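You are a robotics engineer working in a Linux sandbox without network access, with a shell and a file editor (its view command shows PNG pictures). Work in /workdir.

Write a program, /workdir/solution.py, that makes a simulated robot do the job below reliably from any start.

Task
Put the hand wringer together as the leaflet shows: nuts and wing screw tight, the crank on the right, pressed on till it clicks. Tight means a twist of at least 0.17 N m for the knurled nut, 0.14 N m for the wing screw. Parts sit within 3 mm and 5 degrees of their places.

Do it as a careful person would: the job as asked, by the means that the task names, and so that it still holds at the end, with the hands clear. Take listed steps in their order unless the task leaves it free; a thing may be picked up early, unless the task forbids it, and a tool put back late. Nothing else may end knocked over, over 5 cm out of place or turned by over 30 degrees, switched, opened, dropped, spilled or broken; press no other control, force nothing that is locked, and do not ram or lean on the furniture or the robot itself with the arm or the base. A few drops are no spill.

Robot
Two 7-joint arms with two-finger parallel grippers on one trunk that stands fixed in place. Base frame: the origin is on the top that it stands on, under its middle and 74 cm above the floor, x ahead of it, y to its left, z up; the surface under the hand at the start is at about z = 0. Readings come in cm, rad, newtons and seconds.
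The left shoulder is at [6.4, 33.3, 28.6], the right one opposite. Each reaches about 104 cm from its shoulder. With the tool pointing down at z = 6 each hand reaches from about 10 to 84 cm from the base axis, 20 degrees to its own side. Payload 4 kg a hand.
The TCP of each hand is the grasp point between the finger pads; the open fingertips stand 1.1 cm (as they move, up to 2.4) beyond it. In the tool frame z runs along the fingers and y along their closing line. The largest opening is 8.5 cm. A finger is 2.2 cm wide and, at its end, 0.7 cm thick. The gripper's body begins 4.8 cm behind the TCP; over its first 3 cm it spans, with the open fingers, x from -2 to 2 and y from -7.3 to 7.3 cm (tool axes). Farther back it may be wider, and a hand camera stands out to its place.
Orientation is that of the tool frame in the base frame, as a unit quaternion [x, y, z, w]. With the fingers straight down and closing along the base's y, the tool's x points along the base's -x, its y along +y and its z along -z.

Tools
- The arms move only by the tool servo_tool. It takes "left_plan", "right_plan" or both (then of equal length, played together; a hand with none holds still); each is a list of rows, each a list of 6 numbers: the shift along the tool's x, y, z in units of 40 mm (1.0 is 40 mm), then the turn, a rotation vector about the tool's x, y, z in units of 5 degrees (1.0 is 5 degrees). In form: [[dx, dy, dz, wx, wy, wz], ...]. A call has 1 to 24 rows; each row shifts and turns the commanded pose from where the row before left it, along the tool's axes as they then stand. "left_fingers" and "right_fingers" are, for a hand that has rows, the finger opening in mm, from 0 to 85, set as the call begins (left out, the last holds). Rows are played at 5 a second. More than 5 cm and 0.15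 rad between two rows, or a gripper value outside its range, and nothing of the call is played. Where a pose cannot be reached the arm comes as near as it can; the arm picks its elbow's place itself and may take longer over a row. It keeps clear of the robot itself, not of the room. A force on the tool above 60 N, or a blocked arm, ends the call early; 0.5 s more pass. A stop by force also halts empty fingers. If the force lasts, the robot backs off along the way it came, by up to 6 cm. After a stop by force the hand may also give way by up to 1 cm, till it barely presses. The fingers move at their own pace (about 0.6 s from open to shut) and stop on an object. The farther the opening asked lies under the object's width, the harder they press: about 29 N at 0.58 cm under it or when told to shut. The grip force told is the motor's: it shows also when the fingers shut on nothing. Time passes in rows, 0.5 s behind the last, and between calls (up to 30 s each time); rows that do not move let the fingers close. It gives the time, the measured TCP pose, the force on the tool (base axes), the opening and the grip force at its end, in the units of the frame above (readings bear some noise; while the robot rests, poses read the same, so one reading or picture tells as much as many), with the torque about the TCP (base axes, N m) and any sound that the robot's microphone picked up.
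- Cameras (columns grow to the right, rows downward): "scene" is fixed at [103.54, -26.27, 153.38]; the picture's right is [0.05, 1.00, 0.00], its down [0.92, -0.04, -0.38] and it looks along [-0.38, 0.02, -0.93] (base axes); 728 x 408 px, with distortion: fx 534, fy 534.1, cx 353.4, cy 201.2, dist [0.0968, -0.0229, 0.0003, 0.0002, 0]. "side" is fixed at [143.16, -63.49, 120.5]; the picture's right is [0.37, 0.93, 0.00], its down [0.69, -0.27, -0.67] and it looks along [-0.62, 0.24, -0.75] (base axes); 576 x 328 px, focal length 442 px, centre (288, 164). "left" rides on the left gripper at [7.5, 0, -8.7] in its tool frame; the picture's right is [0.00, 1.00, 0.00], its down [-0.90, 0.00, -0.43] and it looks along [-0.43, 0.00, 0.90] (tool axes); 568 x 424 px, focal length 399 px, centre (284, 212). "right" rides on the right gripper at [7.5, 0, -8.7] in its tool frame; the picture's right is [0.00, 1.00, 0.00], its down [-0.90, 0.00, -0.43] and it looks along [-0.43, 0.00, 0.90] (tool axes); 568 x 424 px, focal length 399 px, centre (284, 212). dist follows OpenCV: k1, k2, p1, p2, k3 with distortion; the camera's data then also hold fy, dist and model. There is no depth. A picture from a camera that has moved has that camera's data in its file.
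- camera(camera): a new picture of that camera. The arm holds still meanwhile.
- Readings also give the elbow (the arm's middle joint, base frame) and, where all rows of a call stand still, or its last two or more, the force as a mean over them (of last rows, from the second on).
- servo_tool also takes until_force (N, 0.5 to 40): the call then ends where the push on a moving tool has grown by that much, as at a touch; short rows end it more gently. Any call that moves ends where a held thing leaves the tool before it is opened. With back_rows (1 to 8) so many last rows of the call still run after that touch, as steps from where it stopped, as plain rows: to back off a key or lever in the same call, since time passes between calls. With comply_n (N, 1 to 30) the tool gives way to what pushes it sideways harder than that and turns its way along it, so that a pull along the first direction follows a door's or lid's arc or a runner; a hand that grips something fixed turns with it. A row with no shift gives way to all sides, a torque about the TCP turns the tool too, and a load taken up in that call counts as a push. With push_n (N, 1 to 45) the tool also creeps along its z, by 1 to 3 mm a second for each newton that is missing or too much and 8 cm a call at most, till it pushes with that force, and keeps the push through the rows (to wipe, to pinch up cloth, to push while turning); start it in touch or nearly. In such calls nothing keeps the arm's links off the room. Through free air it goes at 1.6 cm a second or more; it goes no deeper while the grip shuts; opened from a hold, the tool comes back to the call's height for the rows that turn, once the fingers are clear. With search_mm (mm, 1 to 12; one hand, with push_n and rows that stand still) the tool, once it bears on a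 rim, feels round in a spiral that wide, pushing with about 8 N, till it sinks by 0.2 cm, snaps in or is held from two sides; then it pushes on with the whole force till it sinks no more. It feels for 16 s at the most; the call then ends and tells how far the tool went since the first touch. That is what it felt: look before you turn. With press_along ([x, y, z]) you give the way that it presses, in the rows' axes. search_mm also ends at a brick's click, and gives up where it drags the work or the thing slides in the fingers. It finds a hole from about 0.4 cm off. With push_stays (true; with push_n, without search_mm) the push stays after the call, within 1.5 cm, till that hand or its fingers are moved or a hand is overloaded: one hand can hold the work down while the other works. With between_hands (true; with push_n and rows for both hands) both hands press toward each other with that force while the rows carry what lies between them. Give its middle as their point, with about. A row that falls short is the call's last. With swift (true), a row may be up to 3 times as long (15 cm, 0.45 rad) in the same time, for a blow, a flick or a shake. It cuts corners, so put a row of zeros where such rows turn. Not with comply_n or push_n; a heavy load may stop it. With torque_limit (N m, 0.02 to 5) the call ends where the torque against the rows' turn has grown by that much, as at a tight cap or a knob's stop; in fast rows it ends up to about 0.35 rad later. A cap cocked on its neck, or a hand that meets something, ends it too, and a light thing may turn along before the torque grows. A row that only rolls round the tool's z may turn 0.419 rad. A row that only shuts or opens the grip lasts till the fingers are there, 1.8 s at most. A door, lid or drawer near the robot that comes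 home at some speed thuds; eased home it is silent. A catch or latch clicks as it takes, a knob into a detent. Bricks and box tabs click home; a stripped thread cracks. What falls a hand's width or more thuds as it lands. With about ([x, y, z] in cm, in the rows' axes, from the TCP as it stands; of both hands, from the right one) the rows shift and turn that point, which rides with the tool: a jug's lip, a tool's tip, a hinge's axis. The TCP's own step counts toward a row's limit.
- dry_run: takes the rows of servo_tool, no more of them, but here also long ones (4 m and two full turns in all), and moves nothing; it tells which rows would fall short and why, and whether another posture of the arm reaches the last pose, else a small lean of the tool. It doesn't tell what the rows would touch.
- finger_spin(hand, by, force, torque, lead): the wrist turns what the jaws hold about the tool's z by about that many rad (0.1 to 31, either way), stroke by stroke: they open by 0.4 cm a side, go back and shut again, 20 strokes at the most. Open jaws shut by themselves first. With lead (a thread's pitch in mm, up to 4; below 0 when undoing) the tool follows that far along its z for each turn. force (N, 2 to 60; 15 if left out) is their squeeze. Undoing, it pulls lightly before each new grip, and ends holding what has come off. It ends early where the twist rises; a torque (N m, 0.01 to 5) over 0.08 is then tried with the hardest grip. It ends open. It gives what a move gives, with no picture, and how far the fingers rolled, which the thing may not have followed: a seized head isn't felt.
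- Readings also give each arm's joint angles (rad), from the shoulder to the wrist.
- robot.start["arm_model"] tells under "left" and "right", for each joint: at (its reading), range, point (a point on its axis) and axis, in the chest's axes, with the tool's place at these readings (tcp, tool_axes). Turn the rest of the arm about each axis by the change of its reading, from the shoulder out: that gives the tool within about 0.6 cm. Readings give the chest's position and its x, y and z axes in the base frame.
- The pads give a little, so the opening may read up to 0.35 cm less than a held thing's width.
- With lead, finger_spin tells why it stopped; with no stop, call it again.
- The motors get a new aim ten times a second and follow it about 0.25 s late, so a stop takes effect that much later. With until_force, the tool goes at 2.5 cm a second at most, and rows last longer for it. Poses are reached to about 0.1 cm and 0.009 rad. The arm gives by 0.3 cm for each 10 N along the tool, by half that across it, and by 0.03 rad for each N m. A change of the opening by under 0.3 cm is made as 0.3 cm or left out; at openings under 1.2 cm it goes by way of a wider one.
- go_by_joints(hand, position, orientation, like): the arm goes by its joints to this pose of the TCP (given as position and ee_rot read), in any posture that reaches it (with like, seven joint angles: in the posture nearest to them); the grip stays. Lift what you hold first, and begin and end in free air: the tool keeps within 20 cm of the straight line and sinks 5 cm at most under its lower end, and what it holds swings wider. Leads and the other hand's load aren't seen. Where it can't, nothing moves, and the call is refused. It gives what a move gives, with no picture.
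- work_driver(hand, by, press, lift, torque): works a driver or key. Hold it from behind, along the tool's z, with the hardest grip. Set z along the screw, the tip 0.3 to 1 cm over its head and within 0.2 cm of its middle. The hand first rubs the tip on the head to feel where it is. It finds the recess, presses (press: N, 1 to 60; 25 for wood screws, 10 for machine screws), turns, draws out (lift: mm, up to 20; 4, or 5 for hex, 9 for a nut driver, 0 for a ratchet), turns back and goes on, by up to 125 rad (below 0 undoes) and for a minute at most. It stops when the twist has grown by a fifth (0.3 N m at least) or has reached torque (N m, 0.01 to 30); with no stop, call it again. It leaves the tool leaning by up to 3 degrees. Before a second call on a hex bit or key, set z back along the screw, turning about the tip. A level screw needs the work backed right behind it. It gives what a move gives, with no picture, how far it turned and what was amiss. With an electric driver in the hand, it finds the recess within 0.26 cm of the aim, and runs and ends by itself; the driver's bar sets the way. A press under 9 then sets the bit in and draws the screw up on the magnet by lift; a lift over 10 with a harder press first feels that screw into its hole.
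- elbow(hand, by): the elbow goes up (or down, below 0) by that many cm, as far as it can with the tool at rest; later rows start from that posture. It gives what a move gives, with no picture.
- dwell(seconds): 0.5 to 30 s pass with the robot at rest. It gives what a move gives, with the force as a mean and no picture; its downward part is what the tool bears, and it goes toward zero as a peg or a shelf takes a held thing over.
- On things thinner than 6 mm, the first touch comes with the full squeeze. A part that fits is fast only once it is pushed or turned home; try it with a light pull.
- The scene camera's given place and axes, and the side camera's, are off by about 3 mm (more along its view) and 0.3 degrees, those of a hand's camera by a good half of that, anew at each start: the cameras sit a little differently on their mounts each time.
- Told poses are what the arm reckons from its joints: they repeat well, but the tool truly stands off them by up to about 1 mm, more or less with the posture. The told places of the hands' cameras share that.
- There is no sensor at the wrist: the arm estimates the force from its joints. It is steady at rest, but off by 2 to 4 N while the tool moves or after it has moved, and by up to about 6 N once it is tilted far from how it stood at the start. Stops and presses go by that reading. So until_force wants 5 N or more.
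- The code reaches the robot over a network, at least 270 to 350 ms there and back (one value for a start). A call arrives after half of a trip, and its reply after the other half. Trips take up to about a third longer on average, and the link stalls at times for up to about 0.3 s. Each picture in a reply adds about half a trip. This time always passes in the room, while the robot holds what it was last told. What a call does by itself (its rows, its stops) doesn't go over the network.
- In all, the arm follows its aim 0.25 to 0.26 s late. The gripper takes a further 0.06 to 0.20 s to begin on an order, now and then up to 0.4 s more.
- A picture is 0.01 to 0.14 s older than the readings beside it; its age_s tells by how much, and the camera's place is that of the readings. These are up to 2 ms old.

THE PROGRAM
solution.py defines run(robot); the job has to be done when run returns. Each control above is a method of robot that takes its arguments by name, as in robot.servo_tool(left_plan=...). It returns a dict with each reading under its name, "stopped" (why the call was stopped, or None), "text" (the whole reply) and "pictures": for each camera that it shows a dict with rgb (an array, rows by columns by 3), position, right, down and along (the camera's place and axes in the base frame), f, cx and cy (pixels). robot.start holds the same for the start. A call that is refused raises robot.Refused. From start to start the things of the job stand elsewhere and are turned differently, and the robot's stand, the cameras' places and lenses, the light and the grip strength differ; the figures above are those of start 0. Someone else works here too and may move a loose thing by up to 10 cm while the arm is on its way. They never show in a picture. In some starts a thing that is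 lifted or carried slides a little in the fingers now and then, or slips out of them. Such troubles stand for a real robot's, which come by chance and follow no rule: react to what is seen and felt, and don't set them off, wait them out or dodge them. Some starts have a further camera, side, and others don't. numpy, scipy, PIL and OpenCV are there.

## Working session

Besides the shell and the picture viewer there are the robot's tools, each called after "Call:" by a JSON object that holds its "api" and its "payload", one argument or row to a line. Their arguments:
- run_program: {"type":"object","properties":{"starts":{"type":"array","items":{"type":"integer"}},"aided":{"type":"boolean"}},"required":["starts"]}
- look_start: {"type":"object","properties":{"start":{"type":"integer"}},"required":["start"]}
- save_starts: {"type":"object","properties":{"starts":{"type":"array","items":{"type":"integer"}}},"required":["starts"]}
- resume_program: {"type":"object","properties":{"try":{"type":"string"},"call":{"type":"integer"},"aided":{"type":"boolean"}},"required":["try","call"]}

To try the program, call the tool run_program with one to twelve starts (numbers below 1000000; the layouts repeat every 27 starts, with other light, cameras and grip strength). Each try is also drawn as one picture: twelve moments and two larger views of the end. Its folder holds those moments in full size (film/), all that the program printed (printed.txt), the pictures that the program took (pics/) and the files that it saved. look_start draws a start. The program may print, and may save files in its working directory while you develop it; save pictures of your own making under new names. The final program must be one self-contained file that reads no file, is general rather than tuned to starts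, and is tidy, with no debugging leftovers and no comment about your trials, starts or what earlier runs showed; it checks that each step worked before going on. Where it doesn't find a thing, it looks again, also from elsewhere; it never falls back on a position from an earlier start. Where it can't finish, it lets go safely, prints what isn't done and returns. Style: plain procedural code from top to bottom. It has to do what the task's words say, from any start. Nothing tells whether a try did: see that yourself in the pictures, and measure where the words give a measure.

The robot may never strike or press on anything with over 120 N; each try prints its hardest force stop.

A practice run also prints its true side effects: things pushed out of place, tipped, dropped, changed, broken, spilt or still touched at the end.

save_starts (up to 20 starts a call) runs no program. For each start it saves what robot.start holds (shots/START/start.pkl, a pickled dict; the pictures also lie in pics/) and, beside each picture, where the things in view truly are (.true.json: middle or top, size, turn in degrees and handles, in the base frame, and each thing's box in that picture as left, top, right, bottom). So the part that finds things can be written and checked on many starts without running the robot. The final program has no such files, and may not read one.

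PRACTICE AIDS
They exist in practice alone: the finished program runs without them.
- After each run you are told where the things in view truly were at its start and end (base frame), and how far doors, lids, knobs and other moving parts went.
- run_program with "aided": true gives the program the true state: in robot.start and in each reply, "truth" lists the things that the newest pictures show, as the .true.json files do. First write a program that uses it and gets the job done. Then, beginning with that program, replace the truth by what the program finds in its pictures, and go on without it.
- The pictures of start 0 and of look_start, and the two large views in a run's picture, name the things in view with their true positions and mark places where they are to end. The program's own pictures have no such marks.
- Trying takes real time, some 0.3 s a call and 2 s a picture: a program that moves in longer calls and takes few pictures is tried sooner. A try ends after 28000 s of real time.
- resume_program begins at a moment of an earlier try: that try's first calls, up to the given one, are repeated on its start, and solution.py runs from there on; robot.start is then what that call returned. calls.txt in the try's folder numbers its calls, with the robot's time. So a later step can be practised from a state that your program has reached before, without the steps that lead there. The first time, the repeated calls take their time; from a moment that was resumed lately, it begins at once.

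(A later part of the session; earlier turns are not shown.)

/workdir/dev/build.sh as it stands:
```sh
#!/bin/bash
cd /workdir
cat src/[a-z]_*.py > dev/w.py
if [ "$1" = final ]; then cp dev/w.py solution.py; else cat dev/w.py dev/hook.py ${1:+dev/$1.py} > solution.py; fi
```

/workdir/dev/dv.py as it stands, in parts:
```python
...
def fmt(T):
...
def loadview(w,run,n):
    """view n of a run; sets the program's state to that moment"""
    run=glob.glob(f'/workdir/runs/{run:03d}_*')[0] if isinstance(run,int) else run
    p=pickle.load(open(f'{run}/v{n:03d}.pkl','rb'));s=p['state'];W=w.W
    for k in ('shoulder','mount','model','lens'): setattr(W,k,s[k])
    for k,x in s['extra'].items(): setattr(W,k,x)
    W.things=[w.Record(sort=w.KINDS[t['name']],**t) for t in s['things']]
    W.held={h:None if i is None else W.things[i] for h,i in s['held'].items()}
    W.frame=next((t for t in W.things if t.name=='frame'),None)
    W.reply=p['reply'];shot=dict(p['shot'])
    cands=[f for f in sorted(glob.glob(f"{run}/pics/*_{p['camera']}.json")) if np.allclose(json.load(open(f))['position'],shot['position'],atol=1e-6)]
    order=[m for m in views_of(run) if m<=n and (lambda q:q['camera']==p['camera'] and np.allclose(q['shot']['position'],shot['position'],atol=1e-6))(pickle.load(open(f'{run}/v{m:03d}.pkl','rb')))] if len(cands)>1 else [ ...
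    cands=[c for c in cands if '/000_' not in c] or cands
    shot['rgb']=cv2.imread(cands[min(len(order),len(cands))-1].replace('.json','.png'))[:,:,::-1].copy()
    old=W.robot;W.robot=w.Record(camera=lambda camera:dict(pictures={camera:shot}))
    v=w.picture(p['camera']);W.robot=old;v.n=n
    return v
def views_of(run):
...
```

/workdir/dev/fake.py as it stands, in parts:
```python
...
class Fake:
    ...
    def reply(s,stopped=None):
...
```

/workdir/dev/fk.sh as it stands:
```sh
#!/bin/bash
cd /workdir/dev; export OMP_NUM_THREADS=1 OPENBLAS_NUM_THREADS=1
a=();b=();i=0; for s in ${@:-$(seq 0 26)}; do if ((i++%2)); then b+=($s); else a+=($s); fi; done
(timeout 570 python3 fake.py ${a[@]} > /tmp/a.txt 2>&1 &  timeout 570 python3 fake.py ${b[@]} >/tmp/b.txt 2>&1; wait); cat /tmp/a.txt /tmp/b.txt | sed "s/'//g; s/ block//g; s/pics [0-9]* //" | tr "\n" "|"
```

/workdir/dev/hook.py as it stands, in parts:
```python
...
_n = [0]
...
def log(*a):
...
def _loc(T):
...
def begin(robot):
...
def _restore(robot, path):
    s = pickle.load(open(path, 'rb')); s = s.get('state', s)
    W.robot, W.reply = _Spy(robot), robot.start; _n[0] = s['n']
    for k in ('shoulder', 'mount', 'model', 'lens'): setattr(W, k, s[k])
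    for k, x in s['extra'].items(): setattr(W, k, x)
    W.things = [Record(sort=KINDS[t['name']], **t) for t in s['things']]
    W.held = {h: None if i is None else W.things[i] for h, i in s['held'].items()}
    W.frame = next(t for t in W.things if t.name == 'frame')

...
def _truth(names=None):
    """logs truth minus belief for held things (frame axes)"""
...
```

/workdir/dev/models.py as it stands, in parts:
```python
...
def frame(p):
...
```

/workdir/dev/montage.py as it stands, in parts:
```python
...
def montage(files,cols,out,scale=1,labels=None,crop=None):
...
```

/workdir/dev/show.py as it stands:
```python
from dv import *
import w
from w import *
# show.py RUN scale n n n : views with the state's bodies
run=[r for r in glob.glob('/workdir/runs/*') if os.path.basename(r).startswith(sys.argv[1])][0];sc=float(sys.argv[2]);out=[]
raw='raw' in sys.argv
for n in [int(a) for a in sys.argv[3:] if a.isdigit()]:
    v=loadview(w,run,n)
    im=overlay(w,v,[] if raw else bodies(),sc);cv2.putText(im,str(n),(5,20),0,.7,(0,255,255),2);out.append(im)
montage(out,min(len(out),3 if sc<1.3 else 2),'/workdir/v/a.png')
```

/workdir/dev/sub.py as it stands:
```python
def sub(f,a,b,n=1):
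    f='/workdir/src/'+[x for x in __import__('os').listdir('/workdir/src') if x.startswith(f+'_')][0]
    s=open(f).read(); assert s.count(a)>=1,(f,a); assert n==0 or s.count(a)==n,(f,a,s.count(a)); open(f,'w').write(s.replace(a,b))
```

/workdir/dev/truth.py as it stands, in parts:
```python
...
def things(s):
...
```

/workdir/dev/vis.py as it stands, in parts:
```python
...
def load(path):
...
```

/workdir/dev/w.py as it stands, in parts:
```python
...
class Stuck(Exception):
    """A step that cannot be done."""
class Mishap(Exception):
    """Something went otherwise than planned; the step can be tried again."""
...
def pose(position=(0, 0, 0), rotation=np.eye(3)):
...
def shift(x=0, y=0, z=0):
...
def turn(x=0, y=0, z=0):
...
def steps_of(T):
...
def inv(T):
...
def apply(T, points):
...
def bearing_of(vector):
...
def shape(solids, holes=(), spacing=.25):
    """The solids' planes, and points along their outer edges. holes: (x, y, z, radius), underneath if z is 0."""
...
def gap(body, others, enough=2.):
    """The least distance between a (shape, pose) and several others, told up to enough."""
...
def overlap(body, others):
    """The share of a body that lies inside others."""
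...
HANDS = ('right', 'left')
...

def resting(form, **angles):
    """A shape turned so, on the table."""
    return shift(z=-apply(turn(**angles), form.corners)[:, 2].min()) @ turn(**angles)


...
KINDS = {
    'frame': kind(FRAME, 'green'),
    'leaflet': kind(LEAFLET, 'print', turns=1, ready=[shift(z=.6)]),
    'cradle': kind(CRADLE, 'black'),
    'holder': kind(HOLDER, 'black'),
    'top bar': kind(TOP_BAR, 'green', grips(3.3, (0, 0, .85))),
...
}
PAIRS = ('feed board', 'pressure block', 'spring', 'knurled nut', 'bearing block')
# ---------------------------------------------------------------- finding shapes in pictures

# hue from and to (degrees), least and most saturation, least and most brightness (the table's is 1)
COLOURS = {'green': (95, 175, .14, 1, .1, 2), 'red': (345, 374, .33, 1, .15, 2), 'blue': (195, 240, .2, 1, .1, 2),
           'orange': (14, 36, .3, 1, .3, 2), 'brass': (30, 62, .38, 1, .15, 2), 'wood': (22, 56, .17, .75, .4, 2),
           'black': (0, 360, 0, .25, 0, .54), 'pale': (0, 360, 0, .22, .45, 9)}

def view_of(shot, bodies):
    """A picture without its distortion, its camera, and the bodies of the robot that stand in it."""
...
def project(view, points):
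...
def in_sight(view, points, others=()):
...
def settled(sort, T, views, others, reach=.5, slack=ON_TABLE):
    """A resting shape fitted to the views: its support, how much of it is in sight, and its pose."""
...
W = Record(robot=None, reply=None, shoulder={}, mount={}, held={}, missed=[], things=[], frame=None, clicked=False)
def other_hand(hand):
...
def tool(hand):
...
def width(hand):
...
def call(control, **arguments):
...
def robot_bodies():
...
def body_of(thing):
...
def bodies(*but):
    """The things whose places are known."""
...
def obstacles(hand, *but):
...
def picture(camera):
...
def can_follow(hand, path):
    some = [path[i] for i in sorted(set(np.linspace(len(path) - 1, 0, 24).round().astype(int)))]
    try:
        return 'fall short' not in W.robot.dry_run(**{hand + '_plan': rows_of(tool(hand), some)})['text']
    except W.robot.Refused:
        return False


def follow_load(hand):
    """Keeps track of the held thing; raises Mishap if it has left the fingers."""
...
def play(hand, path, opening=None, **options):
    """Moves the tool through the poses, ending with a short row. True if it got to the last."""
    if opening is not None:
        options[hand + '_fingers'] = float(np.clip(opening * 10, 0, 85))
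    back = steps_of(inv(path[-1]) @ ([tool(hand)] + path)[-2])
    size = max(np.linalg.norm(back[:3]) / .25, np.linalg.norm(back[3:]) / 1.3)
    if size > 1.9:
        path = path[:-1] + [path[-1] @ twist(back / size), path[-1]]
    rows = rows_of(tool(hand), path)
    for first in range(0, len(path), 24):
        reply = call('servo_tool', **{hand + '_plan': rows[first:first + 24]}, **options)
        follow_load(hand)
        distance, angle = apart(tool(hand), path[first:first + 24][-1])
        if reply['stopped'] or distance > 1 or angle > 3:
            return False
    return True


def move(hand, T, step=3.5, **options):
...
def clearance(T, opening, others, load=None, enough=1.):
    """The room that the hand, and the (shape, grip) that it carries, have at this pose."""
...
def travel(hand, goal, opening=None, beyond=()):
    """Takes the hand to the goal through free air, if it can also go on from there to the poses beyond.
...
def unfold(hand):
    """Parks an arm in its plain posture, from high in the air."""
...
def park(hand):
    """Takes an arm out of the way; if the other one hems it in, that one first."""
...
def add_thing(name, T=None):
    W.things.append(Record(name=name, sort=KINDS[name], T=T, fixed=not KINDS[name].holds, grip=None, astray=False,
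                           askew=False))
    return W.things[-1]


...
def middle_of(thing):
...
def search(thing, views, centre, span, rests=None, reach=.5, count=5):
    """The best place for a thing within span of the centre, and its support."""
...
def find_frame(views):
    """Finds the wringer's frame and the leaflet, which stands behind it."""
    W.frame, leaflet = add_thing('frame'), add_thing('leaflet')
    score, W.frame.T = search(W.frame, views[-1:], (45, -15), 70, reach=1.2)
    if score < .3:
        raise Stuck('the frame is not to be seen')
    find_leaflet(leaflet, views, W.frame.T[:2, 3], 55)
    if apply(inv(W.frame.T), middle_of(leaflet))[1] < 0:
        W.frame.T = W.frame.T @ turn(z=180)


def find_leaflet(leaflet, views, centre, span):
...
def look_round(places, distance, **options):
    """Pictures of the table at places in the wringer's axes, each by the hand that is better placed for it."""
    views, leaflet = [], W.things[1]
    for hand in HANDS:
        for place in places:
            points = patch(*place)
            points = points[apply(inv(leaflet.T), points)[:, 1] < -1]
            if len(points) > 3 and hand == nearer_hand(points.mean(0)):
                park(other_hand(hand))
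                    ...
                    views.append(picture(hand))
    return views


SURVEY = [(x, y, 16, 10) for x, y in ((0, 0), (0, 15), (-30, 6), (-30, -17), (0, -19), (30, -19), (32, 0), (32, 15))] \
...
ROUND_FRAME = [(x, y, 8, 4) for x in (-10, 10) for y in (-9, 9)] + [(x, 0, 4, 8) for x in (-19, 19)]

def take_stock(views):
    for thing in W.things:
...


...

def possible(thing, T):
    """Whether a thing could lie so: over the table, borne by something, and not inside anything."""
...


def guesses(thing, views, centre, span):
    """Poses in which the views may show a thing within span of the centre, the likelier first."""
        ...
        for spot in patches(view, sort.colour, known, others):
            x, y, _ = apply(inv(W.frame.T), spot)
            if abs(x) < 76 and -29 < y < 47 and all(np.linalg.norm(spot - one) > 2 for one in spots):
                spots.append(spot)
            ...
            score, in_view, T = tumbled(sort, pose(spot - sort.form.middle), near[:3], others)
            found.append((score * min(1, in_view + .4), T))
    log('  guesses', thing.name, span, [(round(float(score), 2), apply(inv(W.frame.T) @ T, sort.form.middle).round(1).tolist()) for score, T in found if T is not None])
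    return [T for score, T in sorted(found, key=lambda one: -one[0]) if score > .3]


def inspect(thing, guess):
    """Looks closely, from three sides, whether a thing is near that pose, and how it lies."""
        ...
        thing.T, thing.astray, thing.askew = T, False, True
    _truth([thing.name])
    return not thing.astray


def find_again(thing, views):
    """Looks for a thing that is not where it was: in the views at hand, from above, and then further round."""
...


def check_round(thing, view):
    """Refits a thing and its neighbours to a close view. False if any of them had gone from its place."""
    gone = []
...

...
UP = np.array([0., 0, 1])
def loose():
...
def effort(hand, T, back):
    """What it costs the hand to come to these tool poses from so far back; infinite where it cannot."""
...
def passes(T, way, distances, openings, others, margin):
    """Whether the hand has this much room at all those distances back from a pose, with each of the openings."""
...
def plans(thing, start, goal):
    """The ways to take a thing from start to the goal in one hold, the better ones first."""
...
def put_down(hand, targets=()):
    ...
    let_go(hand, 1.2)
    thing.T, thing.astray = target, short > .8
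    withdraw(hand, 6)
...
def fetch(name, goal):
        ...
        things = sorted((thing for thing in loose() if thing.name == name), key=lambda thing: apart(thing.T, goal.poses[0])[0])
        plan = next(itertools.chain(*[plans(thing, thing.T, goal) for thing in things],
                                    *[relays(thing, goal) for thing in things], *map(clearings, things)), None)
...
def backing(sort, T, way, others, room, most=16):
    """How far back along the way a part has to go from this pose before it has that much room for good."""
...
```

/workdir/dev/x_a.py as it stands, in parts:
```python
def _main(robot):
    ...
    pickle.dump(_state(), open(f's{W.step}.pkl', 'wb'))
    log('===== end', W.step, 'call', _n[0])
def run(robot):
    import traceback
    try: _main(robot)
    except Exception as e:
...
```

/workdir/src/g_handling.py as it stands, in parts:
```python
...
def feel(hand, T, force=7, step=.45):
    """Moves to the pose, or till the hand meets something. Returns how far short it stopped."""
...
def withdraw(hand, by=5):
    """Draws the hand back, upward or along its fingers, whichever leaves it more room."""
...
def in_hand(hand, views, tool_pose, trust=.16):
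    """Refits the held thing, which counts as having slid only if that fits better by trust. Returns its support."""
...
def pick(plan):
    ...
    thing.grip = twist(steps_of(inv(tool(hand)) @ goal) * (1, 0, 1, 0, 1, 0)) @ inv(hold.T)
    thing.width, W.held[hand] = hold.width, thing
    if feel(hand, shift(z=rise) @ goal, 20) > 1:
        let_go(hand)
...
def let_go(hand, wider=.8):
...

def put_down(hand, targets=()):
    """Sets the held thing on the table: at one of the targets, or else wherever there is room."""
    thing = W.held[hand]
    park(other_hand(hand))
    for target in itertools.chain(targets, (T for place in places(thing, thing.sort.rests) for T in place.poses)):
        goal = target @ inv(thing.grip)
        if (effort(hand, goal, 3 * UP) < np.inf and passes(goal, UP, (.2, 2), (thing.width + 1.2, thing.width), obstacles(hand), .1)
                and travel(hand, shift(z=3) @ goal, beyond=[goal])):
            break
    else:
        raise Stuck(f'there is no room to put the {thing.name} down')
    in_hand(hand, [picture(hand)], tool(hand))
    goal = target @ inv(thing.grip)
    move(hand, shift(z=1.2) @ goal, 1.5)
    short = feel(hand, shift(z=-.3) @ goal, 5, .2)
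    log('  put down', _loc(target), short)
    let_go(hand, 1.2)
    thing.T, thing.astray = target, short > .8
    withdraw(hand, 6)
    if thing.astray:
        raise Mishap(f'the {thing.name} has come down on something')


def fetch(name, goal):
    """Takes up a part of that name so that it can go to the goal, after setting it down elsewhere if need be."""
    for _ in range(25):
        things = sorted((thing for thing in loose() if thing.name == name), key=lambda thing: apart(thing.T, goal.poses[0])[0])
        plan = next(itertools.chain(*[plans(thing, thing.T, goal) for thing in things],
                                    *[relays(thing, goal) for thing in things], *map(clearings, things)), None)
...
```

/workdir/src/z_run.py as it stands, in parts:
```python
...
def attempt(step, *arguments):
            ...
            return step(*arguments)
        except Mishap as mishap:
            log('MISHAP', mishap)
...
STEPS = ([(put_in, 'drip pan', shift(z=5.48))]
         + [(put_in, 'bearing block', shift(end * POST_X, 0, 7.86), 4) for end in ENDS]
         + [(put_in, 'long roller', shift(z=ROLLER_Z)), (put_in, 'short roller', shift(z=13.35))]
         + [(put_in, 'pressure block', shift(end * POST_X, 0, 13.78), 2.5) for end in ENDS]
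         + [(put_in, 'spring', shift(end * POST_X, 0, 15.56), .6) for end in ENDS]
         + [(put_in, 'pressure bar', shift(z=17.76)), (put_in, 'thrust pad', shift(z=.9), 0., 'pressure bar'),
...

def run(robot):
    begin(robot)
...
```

View /workdir/v/a.png

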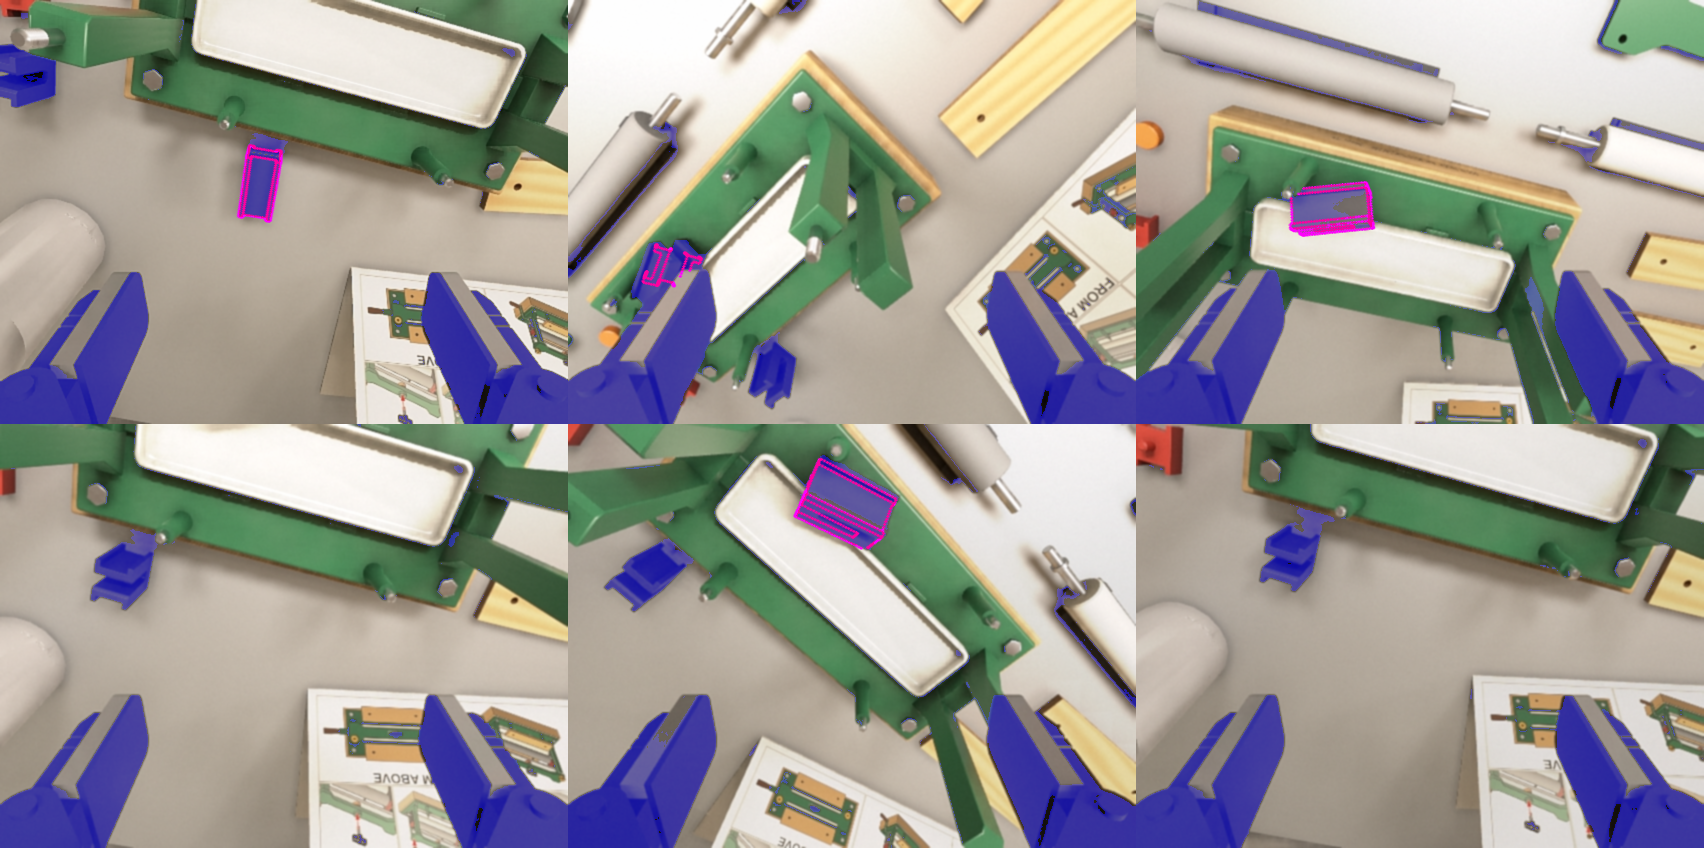

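```bash
cd /workdir/dev; python3 - <<'EOF'
from sub import sub
p='/workdir/src/e_knowing.py'; s=open(p).read()
i=s.index('def take_stock('); j=s.index('def possible(')
s=s[:i]+s[j:]
i=s.index('def find_again('); j=s.index('def check_round(')
s=s[:i]+'''def try_out(thing, poses, tried):
    """Inspects the poses whose places have not been tried yet. True if the thing is at one of them."""
    for T in poses:
        spot = apply(T, thing.sort.form.middle)
        if all(np.linalg.norm(spot - one) > 1.5 for one in tried):
            tried.append(spot)
            if inspect(thing, T):
                return True
    return False


def find_again(thing, views):
    """Looks for a thing that is not where it was: from above, then further round, then about the frame."""
    last, centre, thing.astray = thing.T, middle_of(thing), True
    x, y, _ = apply(inv(W.frame.T), centre)
    tried = []
    for places, span, leans in (([(x, y, 12, 12)], 15, (0, 20)),
                                ([(x + dx, y + dy, 12, 9) for dx in (-12, 12) for dy in (-9, 9)], 28, (0, 20, 40)),
                                (SURVEY, 80, (0, 20, 40)), (ROUND_FRAME, 30, (40, 55))):
        views = views + look_round(places, 36, leans=leans)
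        tried = tried if span != 30 else []
        if try_out(thing, guesses(thing, views, centre, span)[:3] + [last] * (span > 15), tried):
            return
    raise Stuck(f'the {thing.name} is nowhere to be seen')


def take_stock(views):
    """Places the parts that the views show plainly, and then inspects the likely places of the others."""
    for closely in (False, True):
        for thing in [thing for thing in W.things if thing.T is None]:
            if closely:
                try_out(thing, guesses(thing, views, W.frame.T[:3, 3], 58)[:3], [])
            else:
                score, T = search(thing, views, W.frame.T[:2, 3], 58)
                log('found', thing.name, round(score, 2), _loc(T) if T is not None else None)
                thing.T = T if score > .55 else None
            if thing.T is not None and thing.T[2, 3] > 2 and thing.name in STANDS:
                add_thing(STANDS[thing.name], shift(z=-thing.T[2, 3]) @ thing.T)


def survey():
    """Finds the frame and all the parts."""
    views = [view_of(shot, robot_bodies()) for shot in W.robot.start['pictures'].values()]
    for hand in ('left', 'right'):
        unfold(hand)
    views.append(picture('scene'))
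    find_frame(views)
    close = look_round(SURVEY, 40)
    for reach in (1.2, .4):
        W.frame.T = settled(W.frame.sort, W.frame.T, [view for view in close if view.camera == 'right'], [], reach)[2]
    log('frame', _dv.fmt(W.frame.T))
    find_leaflet(W.things[1], views + close, W.things[1].T[:2, 3], 25)
    for name, sort in KINDS.items():
        for _ in range((name in PAIRS) + 1 if sort.holds else 0):
            add_thing(name)
    take_stock(close)
    if any(thing.T is None for thing in W.things):
        take_stock(close + look_round([(x + 5, y - 4, 12, 8) for x, y, _, _ in SURVEY], 32, leans=(20, 40)))
    missing = [thing.name for thing in W.things if thing.T is None]
    if missing:
        raise Stuck('not found: ' + ', '.join(missing))


'''+s[j:]
s=s.replace("    _truth([thing.name])\n    return not thing.astray","    else:\n        return False\n    _truth([thing.name])\n    return True")
s=s.replace("if score > .3]","\n            if score > .3 and overlap((sort.form, T), others) < .5]").replace("-one[0]) \n","-one[0])\n")
s=s.replace("(1.,)))\n\n\n\n","(1.,)))\n\n\n")
open(p,'w').write(s)
sub('b', "'knurled nut', 'bearing block')", "'knurled nut', 'bearing block')\nSTANDS = {'long roller': 'cradle', 'short roller': 'cradle', 'wing screw': 'holder'}\n\n")
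sub('c', "0, .25, 0, .54)", "0, .25, 0, .56)")
sub('g', "*[plans(thing, thing.T, goal) for thing in things],", "*[plans(thing, thing.T, goal) for thing in things if not thing.askew],")
sub('g', "thing.T, thing.astray = target, short > .8", "thing.T, thing.astray, thing.askew = target, short > .8, False")
s=open('dv.py').read(); s=s.replace("w.Record(sort=w.KINDS[t['name']],**t)","w.Record(sort=w.KINDS[t['name']],**{'askew':False,'astray':False,**t})"); open('dv.py','w').write(s)
s=open('hook.py').read(); s=s.replace("Record(sort=KINDS[t['name']], **t)","Record(sort=KINDS[t['name']], **{'askew': False, **t})"); open('hook.py','w').write(s)
EOF
cd ..; dev/build.sh x_a; cd dev; for s in 6 10 12; do grep -E "^(p[0-9]+)*found" ../runs/018_start$s/log.txt | awk '{printf "%s ", $0}' | sed -E 's/\[[^]]*\] \[[^]]*\]//g; s/found //g; s/ +/ /g' | cut -c1-500; echo; done
cat > t_tmp.py <<'EOF'
from dv import *
import w
from w import *
w.log=lambda *a:print(*a[1:3],end=', ') if a[0]=='found' else print('\n',*a); w._loc=lambda T:fmt(inv(W.frame.T)@T)
w.inspect=lambda *a:False
for st in sys.argv[1:]:
    run=f'/workdir/runs/018_start{st}'
    vs=views_of(run)[1:10]; views=[loadview(w,run,n) for n in vs]
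    n=views_of(run)[10]; loadview(w,run,n); 
    W.things=[t for t in W.things if t.name in('frame','leaflet')]
    for name, sort in KINDS.items():
        for _ in range((name in PAIRS) + 1 if sort.holds else 0): add_thing(name)
    t0=time.time(); take_stock(views); print(st,round(time.time()-t0))
    pickle.dump([(t.name,t.T) for t in W.things],open(f'/tmp/st{st}.pkl','wb'))
EOF
export OMP_NUM_THREADS=1 OPENBLAS_NUM_THREADS=1; (python3 t_tmp.py 6 12 > /tmp/a.txt 2>&1 & python3 t_tmp.py 10 > /tmp/b.txt 2>&1; wait); cat /tmp/a.txt /tmp/b.txt
```

```text
top bar 0.95 feed board 0.71 feed board 0.65 long roller 0.76 short roller 0.69 drip pan 0.73 pressure bar 0.87 crank 0.67 pressure block 0.55 pressure block 0.55 spring 0.8 spring 0.75 thrust pad 0.73 knurled nut 0.8 knurled nut 0.47 bearing block 0.68 bearing block 0.58 wing screw 0.54 p65knurled nut 0.45 

top bar 0.84 feed board 0.98 feed board 0.98 long roller 0.8 short roller 0.82 drip pan 0.73 pressure bar 0.71 crank 0.76 pressure block 0.67 pressure block 0.65 spring 0.8 spring 0.79 thrust pad 0.9 knurled nut 0.91 knurled nut 0.9 bearing block 0.88 bearing block 0.83 wing screw 0.3 p55wing screw 0.31 

top bar 0.94 feed board 0.97 feed board 0.95 long roller 0.81 short roller 0.67 drip pan 0.66 pressure bar 0.68 crank 0.85 pressure block 0.62 pressure block 0.56 spring 0.75 spring 0.62 thrust pad 0.71 knurled nut 0.71 knurled nut 0.5 bearing block 0.67 bearing block 0.49 wing screw 0.32 p61knurled nut 0.52 bearing block 0.54 wing screw 0.6 

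top bar 0.95, feed board 0.71, feed board 0.65, long roller 0.76, short roller 0.69, drip pan 0.7, pressure bar 0.87, crank 0.67, pressure block 0.55, pressure block 0.55, spring 0.8, spring 0.75, thrust pad 0.74, knurled nut 0.8, knurled nut 0.49, bearing block 0.68, bearing block 0.58, wing screw 0.47, 
   guesses pressure block 58 [(0.55, [18.5, 3.1, 1.5]), (0.59, [18.5, 3.1, 1.6])]

   guesses knurled nut 58 [(0.49, [36.8, -8.5, 0.8]), (0.44, [-1.1, -8.8, 4.8]), (0.53, [-3.5, -7.4, 1.7]), (0.45, [-0.3, -8.1, 3.1]), (0.6, [7.2, 7.1, 3.4]), (0.57, [12.1, 7.1, 3.5]), (0.44, [9.2, -7.5, 2.0]), (0.31, [13.4, -7.7, 3.6]), (0.68, [-16.7, 2.6, 4.2]), (0.41, [18.5, -2.4, 7.1]), (0.13, [11.9, -10.6, 2.5]), (0.51, [14.7, 3.4, 3.8])]

   guesses wing screw 58 [(0.47, [40.9, 7.1, 2.9]), (0.16, [8.4, 7.7, 1.7]), (0.13, [10.1, 8.0, 2.0]), (0.1, [14.8, 1.7, 10.9]), (0.07, [14.8, 1.4, 11.9]), (0.47, [-13.1, -12.5, 2.0]), (0.13, [14.1, 1.9, 14.1]), (0.15, [16.6, 4.6, 1.1]), (0.21, [-17.0, -14.9, 2.0]), (0.38, [12.8, 2.7, 17.6]), (0.32, [20.4, -14.3, 2.6]), (0.37, [19.3, -14.1, 1.4])]
6 105
top bar 0.94, feed board 0.96, feed board 0.94, long roller 0.73, short roller 0.66, drip pan 0.74, pressure bar 0.65, crank 0.85, pressure block 0.64, pressure block 0.63, spring 0.75, spring 0.62, thrust pad 0.8, knurled nut 0.71, knurled nut 0.5, bearing block 0.68, bearing block 0.54, wing screw 0.28, 
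   guesses knurled nut 58 [(0.51, [33.8, 8.6, 1.1]), (0.5, [0.7, -7.7, 3.1]), (0.45, [-1.7, -8.4, 3.2]), (0.48, [3.8, 7.2, 2.5]), (0.28, [4.9, -7.6, 1.4]), (0.42, [0.7, -8.5, 3.6]), (0.41, [2.2, -7.4, 2.3]), (0.32, [6.9, -12.1, 2.8]), (0.2, [10.9, -11.6, 2.4]), (0.18, [14.1, -7.5, 3.2]), (0.48, [15.1, -0.5, 3.0]), (0.6, [-16.2, 1.5, 2.8])]

   guesses bearing block 58 [(0.54, [23.1, 15.5, 2.7]), (0.1, [-1.2, -13.8, 4.5]), (0.22, [13.3, 6.8, 2.7]), (0.13, [13.4, 2.3, 6.1]), (0.05, [13.1, -0.5, 8.3]), (0.08, [14.0, 3.2, 6.3]), (0.0, [-7.7, 17.7, 4.8]), (0.37, [10.5, 16.4, 3.1]), (0.09, [13.9, -1.0, 12.1]), (0.0, [-9.9, -19.3, 2.3]), (0.67, [10.4, 16.7, 3.1]), (0.11, [13.7, 1.5, 15.3])]

   guesses wing screw 58 [(0.35, [43.3, 7.3, 0.8]), (0.16, [-2.2, -12.3, 2.4]), (0.18, [14.8, 7.7, 0.8]), (0.1, [14.2, 2.2, 6.2]), (0.09, [13.7, -0.2, 8.5]), (0.16, [14.7, 4.7, 6.5]), (0.0, [-4.2, 11.6, 0.8]), (0.2, [10.0, 15.5, 3.0]), (0.1, [14.1, -1.0, 10.0]), (0.0, [-9.6, -19.1, 2.5]), (0.31, [9.6, 16.8, 2.5]), (0.15, [14.6, 3.2, 16.2])]
12 126
top bar 0.91, feed board 0.98, feed board 0.97, long roller 0.7, short roller 0.84, drip pan 0.66, pressure bar 0.71, crank 0.76, pressure block 0.74, pressure block 0.71, spring 0.79, spring 0.78, thrust pad 0.91, knurled nut 0.91, knurled nut 0.9, bearing block 0.87, bearing block 0.8, wing screw 0.11, 
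   guesses wing screw 58 [(0.2, [41.0, 7.3, 0.8]), (0.11, [6.4, 9.3, 1.8]), (0.0, [-13.3, 2.1, 12.3]), (0.14, [13.3, 9.2, 0.8]), (0.15, [-14.7, -10.6, 2.1]), (0.15, [-17.8, -14.0, 1.4]), (0.26, [18.1, -11.3, 2.3]), (0.29, [17.8, -11.1, 3.0]), (0.04, [-10.6, -0.6, 21.5]), (0.23, [20.3, -12.2, 2.9]), (0.33, [18.9, -12.9, 1.1]), (0.04, [12.3, 4.0, 22.7])]
10 60
```

```bash
cd /workdir/dev; cat > t_tmp.py <<'EOF'
from dv import *
import w
from w import *
out=[]
for st in (10,12,6):
    run=f'/workdir/runs/018_start{st}'
    views=[loadview(w,run,n) for n in views_of(run)[1:19]]
    p=apply(W.frame.T,(41,6.9,4)); k=0
    for v in views:
        c=project(v,p[None])[0]
        if (c>0).all() and (c<v.size).all() and k<4:
            im=cv2.resize(np.uint8(v.image[:,:,::-1].clip(0,255)),None,fx=2,fy=2); im=cv2.copyMakeBorder(im,200,200,200,200,0); x,y=(c*2).astype(int)+200
            im=im[y-160:y+160,x-160:x+160].copy(); cv2.putText(im,f'{st} {v.n} {v.camera} {in_sight(v,p[None])[0]}',(5,20),0,.6,(0,255,255),2); out.append(im); k+=1
    out+=[np.zeros((320,320,3),np.uint8)]*(4-k)
montage(out,4,'/workdir/v/a.png')
EOF
python3 t_tmp.py
```

```text
(no output)
```

View /workdir/v/a.png

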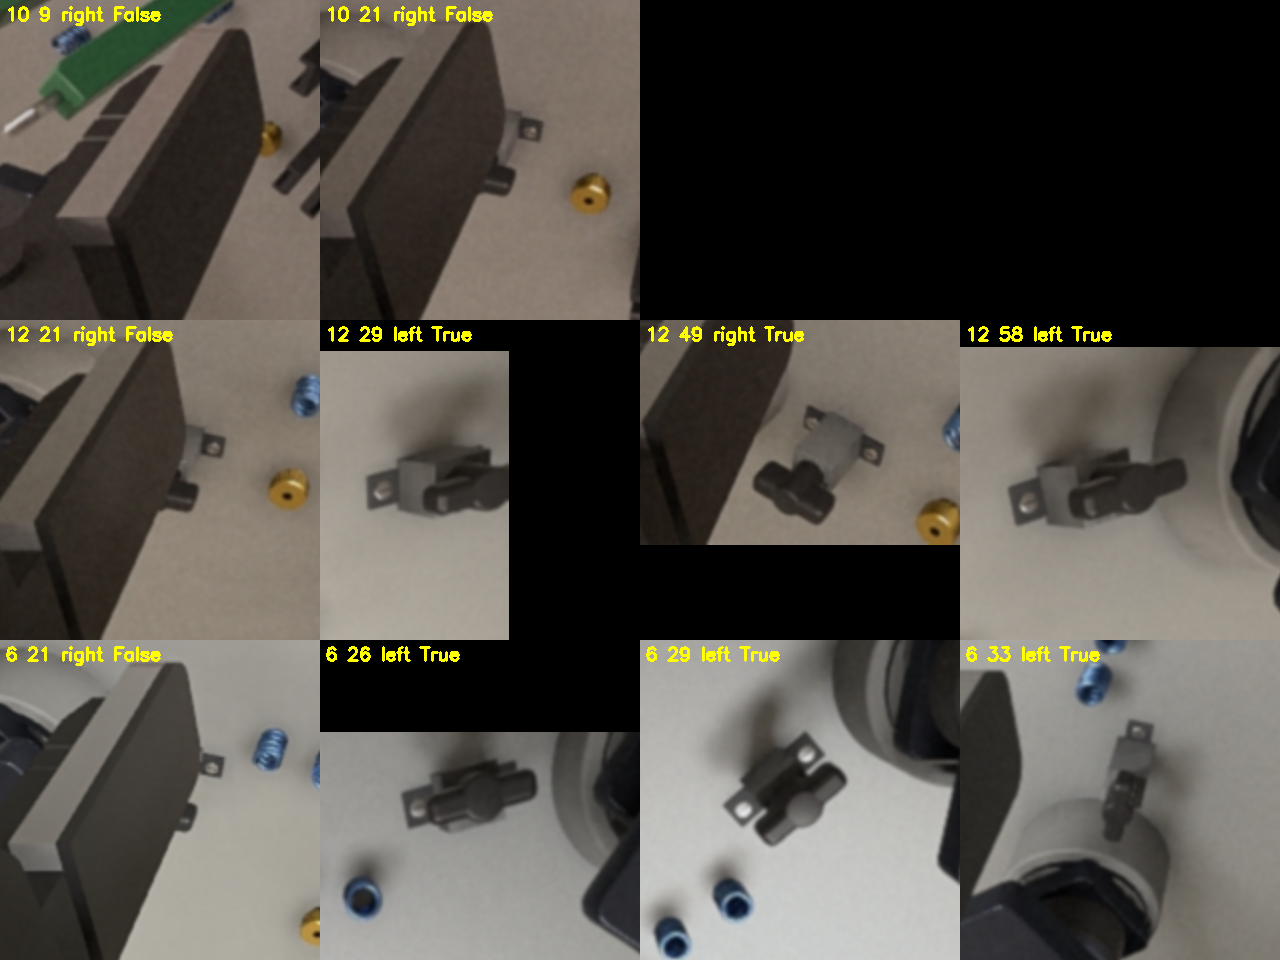

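```bash
cd /workdir; sed -n '1,60p' runs/018_start10/log.txt | grep -v found | sed -E "s/servo_tool //; s/ F\[.*g[0-9.]+//" | cut -c1-250 | head -34
```

```text
#1 7.8 go_by_joints {'hand': 'left'} [41.84 29.93 38.02] [179.89  -0.    -4.81] 
#2 16.0 go_by_joints {'hand': 'right'} [ 28.19 -51.66  41.99] [179.97  -0.25 -39.77] 
p3leaflet (np.float64(0.6979768786127167), 1.0) [-44.54  18.68   0.59] [  0.03  -0.02 -11.52]
#5 22.7 {'right_plan': 10, 'right_fingers': 85.0} [-2.14 -4.59 30.77] [-179.89   -0.03 -105.4 ] 
p6#8 26.5 {'right_plan': 10, 'right_fingers': 85.0} [-10.89  11.13  28.92] [-159.96   -0.   -135.2 ] 
p9#11 30.6 {'right_plan': 12, 'right_fingers': 85.0} [-30.41   1.36  30.8 ] [-179.75   -0.02  -75.09] 
p12#14 33.2 {'right_plan': 5, 'right_fingers': 85.0} [-29.07  -9.91  30.14] [174.39 -19.46 -74.28] 
p15#17 36.9 {'right_plan': 10, 'right_fingers': 85.0} [  0.87 -22.28  30.74] [179.91   0.31 -75.35] 
p18#20 40.3 {'right_plan': 9, 'right_fingers': 85.0} [ 30.88 -22.2   30.84] [-179.75   -0.02  -74.94] 
p21#23 46.1 {'right_plan': 21} [-6.14 24.04 41.96] [-179.67    0.12 -175.33] 
#25 51.3 {'left_plan': 20, 'left_fingers': 85.0} [30.48 -1.62 30.73] [179.84   0.28  74.6 ] 
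p26frame [ 39.9  -30.64   0.01] [ -0.01  -0.02 135.11]
leaflet (np.float64(0.6970899470899471), 1.0) [-44.63  19.1    0.6 ] [  0.04   0.05 -10.68]
#28 80.7 {'left_plan': 20} [ 41.43 -44.33  37.85] [ 179.86    0.1  -140.16] 
#30 86.0 {'right_plan': 19, 'right_fingers': 85.0} [12.17 -5.24 21.71] [ 160.28   -5.12 -104.2 ] 
p31#33 92.8 {'right_plan': 24, 'right_fingers': 85.0} [10.74  4.89 22.11] [-165.69  -13.87  133.06] 
p34#36 98.2 {'right_plan': 17, 'right_fingers': 85.0} [-25.37  -4.4   22.19] [174.54 -19.53 105.62] 
p37#39 101.6 {'right_plan': 7, 'right_fingers': 85.0} [-19.81 -25.21  22.14] [-169.83  -17.18  103.4 ] 
p40#42 105.0 {'right_plan': 8, 'right_fingers': 85.0} [ -0.56 -16.45  21.35] [170.17  17.25 103.35] 
p43#45 108.5 {'right_plan': 8, 'right_fingers': 85.0} [ 27.18 -21.69  21.68] [160.38   5.18 104.52] 
p46#48 114.3 {'right_plan': 20} [-6.35 23.28 42.12] [ 179.78   -0.1  -175.24] 
#50 120.6 {'left_plan': 24, 'left_fingers': 85.0} [35.27  1.78 21.97] [175.7   18.61  79.84] 
#51 121.8 {'left_plan': 2, 'left_fingers': 85.0} [36.38  3.7  21.4 ] [174.74  19.34  73.9 ] 
p52#54 124.5 {'left_plan': 4, 'left_fingers': 85.0} [27.52  7.44 21.24] [-169.95   17.09   76.4 ] 
CRASH   File "solution.py", line 1635, in run
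    try: _main(robot)
         ~~~~~^^^^^^^
  File "solution.py", line 1624, in _main
    survey()
    ~~~~~~^^
  File "solution.py", line 970, in survey
```

```bash
cd /workdir; python3 dev/show.py 018_start10 0.8 raw 26 52 55; python3 - <<'EOF'
import pickle,glob
for s in range(0,27):
    p=pickle.load(open(f'/workdir/shots/{s}/start.pkl','rb'))['pictures']
    print(s,[(round(p[h]['f']),p[h]['rgb'].shape[:2],'dist' in p[h]) for h in ('left','right')][:1],end=' ')
EOF
```

```text
0 [(399, (424, 568), False)] 1 [(399, (424, 568), False)] 2 [(399, (424, 568), False)] 3 [(399, (424, 568), False)] 4 [(399, (424, 568), False)] 5 [(399, (424, 568), False)] 6 [(399, (424, 568), False)] 7 [(399, (424, 568), False)] 8 [(399, (424, 568), False)] 9 [(399, (424, 568), False)] 10 [(399, (424, 568), False)] 11 [(399, (424, 568), False)] 12 [(399, (424, 568), False)] 13 [(399, (424, 568), False)] 14 [(399, (424, 568), False)] 15 [(399, (424, 568), False)] 16 [(399, (424, 568), False)] 17 [(399, (424, 568), False)] 18 [(399, (424, 568), False)] 19 [(399, (424, 568), False)] 20 [(399, (424, 568), False)] 21 [(399, (424, 568), False)] 22 [(399, (424, 568), False)] 23 [(399, (424, 568), False)] 24 [(399, (424, 568), False)] 25 [(399, (424, 568), False)] 26 [(399, (424, 568), False)] 
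```

View /workdir/v/a.png

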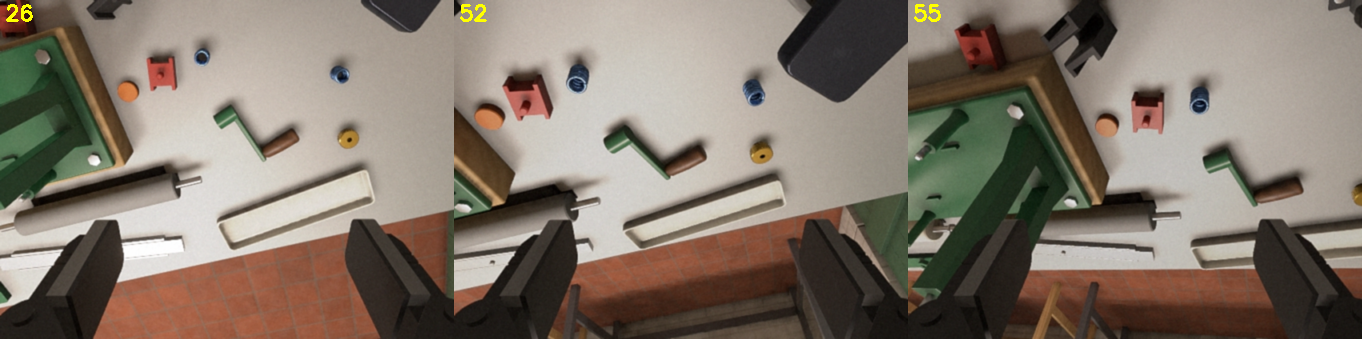

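```bash
cd /workdir/dev; python3 - <<'EOF'
from sub import sub
sub('e', '''            points = points[apply(inv(leaflet.T), points)[:, 1] < -1]
''', '''            x, y, _ = apply(inv(leaflet.T), points).T
            points = points[(y < -1) | (np.abs(x) > 23)]
''')
sub('e', '''            x, y, _ = apply(inv(W.frame.T), spot)
            if abs(x) < 76 and -29 < y < 47 and all(np.linalg.norm(spot - one) > 2 for one in spots):''',
'''            x, y, z = apply(inv(W.frame.T), spot)
            on_base = abs(x) < 17.2 and abs(y) < 9.2 and z < 5.6
            if abs(x) < 76 and -29 < y < 47 and not on_base and all(np.linalg.norm(spot - one) > 2 for one in spots):''')
sub('e', "found.append((score * min(1, in_view + .4), T))", "found.append((score * min(1, in_view + .4) * (.9 if possible(thing, T) else .7), T))")
sub('e', "grip=None, astray=False,\n                           askew=False))", "grip=None, astray=False,\n                           askew=False, origin=None))")
p='/workdir/src/g_handling.py'; s=open(p).read()
i=s.index('def put_down('); j=s.index('def fetch(')
s=s[:i]+'''def put_down(hand, targets=()):
    """Sets the held thing down: at one of the targets, where it came from, or on the table wherever there is room."""
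    thing = W.held[hand]
    park(other_hand(hand))
    as_held = turn(z=-bearing_of(thing.T[:, 0])) @ pose(rotation=thing.T[:3, :3])
    rests = thing.sort.rests, [resting(thing.sort.form, *steps_of(as_held)[3:])]
    for target in itertools.chain(targets, [] if thing.askew else [thing.origin],
                                  (T for some in rests for place in places(thing, some) for T in place.poses)):
        goal, hover = target @ inv(thing.grip), max(3, backing(thing.sort, target, UP, bodies(thing), .4, 5) + 1)
        if (effort(hand, goal, hover * UP) < np.inf and gap((thing.sort.form, target), [body_of(one) for one in loose()]) > .1
                and passes(goal, UP, (.2, 2), (thing.width + 1.2, thing.width), obstacles(hand), .1)
                and travel(hand, shift(z=hover) @ goal, beyond=[goal])):
            break
    else:
        raise Stuck(f'there is no room to put the {thing.name} down')
    in_hand(hand, [picture(hand)], tool(hand))
    goal = target @ inv(thing.grip)
    move(hand, shift(z=hover - 1.5) @ goal, 1.5)
    short = feel(hand, shift(z=-.3) @ goal, 5, .2)
    log('  put down', _loc(target), short)
    let_go(hand, 1.2)
    thing.T, thing.astray, thing.askew = target, short > .8, False
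    withdraw(hand, 6)
    if thing.astray:
        raise Mishap(f'the {thing.name} has come down on something')


'''+s[j:]
s=s.replace("    thing.width, W.held[hand] = hold.width, thing\n","    thing.width, thing.origin, W.held[hand] = hold.width, thing.T, thing\n")
open(p,'w').write(s+'\n\n')
sub('b', '''def resting(form, **angles):
    """A shape turned so, on the table."""
    return shift(z=-apply(turn(**angles), form.corners)[:, 2].min()) @ turn(**angles)''', '''def resting(form, x=0, y=0, z=0):
    """A shape turned so, on the table."""
    return shift(z=-apply(turn(x, y, z), form.corners)[:, 2].min()) @ turn(x, y, z)''')
p='/workdir/src/z_run.py'; s=open(p).read()
s=s.replace("        except Mishap as mishap:","        except (Mishap, W.robot.Refused) as mishap:")
i=s.index('def run(robot)')
s=s[:i]+'''def clear_away(hand):
    """Leaves the hand empty and away from the work."""
    try:
        if W.held[hand]:
            put_down(hand)
    except (Stuck, Mishap):
        if W.held[hand]:
            feel(hand, shift(z=-tool(hand)[2, 3]) @ tool(hand), 6)
            let_go(hand)
    if clearance(tool(hand), width(hand), bodies(), enough=2.5) < 2.5:
        withdraw(hand)
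    park(hand)


def run(robot):
    begin(robot)
    try:
        survey()
        for step in STEPS:
            attempt(*step)
        print('The wringer is put together.')
    except (Stuck, robot.Refused) as trouble:
        print(f'Stopped: {trouble}. Not in place:', ', '.join(thing.name for thing in W.things if not thing.fixed) or 'all parts')
    for hand in sorted(HANDS, key=lambda hand: not W.held[hand]) if W.frame else ():
        try:
            clear_away(hand)
        except (Stuck, Mishap, robot.Refused) as trouble:
            print(f'The {hand} hand stays where it is: {trouble}.')
'''
open(p,'w').write(s)
sub('e', '''    W.frame, leaflet = add_thing('frame'), add_thing('leaflet')
    score, W.frame.T = search(W.frame, views[-1:], (45, -15), 70, reach=1.2)
    if score < .3:
        raise Stuck('the frame is not to be seen')
''', '''    frame, leaflet = add_thing('frame'), add_thing('leaflet')
    score, frame.T = search(frame, views[-1:], (45, -15), 70, reach=1.2)
    if score < .3:
        score, frame.T = search(frame, views, (45, -15), 70, reach=1.2, count=10)
    if score < .2:
        raise Stuck('the frame is not to be seen')
    W.frame = frame
''')
s=open('x_a.py').read()
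s=s.replace("    log('===== end', W.step, 'call', _n[0])\n","    log('===== end', W.step, 'call', _n[0])\n    for hand in HANDS: clear_away(hand)\n    picture('scene'); _final()\n")
s+='''
def _final():
    for t in W.reply.get('truth', []):
        log('END', t['name'], apply(inv(W.frame.T), t['centre']).round(2), t['tilt'], t['yaw'])
import json as _json
_cfg = _json.load(open('/workdir/dev/cfg.json'))
if _cfg.get('drop'):
    _rng = np.random.default_rng(int(time.time() * 1000) % 10**9)
    _drop = dict(rows=None, done=set())
    _pick, _play = pick, play
    def pick(plan):
        key = id(plan.thing)
        first = key not in _drop['done'] and plan.thing.name not in _cfg.get('spare', [])
        _drop['rows'] = _rng.integers(3, _cfg.get('rows', 45)) if first and _rng.uniform() < _cfg['drop'] else None
        _drop['done'].add(key)
        return _pick(plan)
    def play(hand, path, opening=None, **options):
        thing = W.held[hand]
        if thing and _drop['rows'] is not None:
            if len(path) >= _drop['rows']:
                _play(hand, path[:_drop['rows']], opening, **options)
                _drop['rows'] = None
                log('INJECT', thing.name, apply(inv(W.frame.T), middle_of(thing)).round(1))
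                call('servo_tool', **{hand + '_plan': [[0] * 6] * 3, hand + '_fingers': min(85, thing.width * 10 + 4)})
                thing.grip, thing.astray, W.held[hand] = None, True, None
                raise Mishap(f'the {thing.name} has slipped out of the fingers')
            _drop['rows'] -= len(path)
        return _play(hand, path, opening, **options)
'''
open('x_a.py','w').write(s)
for f in ('dv.py','hook.py'):
    s=open(f).read(); s=s.replace("'askew':False,","'askew':False,'origin':None,").replace("'askew': False,","'askew': False, 'origin': None,"); open(f,'w').write(s)
EOF
echo '{}' > cfg.json; cd ..; dev/build.sh x_a; dev/fk.sh 8 9 10 11 12 13 14 15 16 17 18 19 20 21 22 23 24 25 | tr '|' '\n'
```

```text
8 ok sim 1037 cpu 41 [r:spring, r:spring]
10 ok sim 1004 cpu 42 [r:pressure]
12 ok sim 1029 cpu 41 [r:pressure, r:spring]
14 ok sim 1124 cpu 59 [r:bearing, r:pressure, r:spring]
16 ok sim 1062 cpu 38 [r:bearing, r:pressure, r:spring]
18 ok sim 1041 cpu 43 [r:pressure, r:spring]
20 ok sim 1019 cpu 33 [r:pressure, r:spring]
22 ok sim 1035 cpu 39 [r:pressure, r:spring]
24 ok sim 1052 cpu 41 [r:bearing, r:spring]
9 ok sim 1013 cpu 44 [r:spring]
11 ok sim 1055 cpu 39 [r:bearing, r:spring]
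13 ok sim 1007 cpu 46 [r:pressure]
15 ok sim 1048 cpu 35 [r:pressure, r:spring]
17 ok sim 1010 cpu 37 [r:pressure]
19 ok sim 1070 cpu 35 [r:pressure, r:spring]
21 ok sim 1084 cpu 36 [r:pressure, r:spring, r:spring]
23 ok sim 1044 cpu 45 [r:pressure, r:spring]
25 ok sim 1002 cpu 42 []
```

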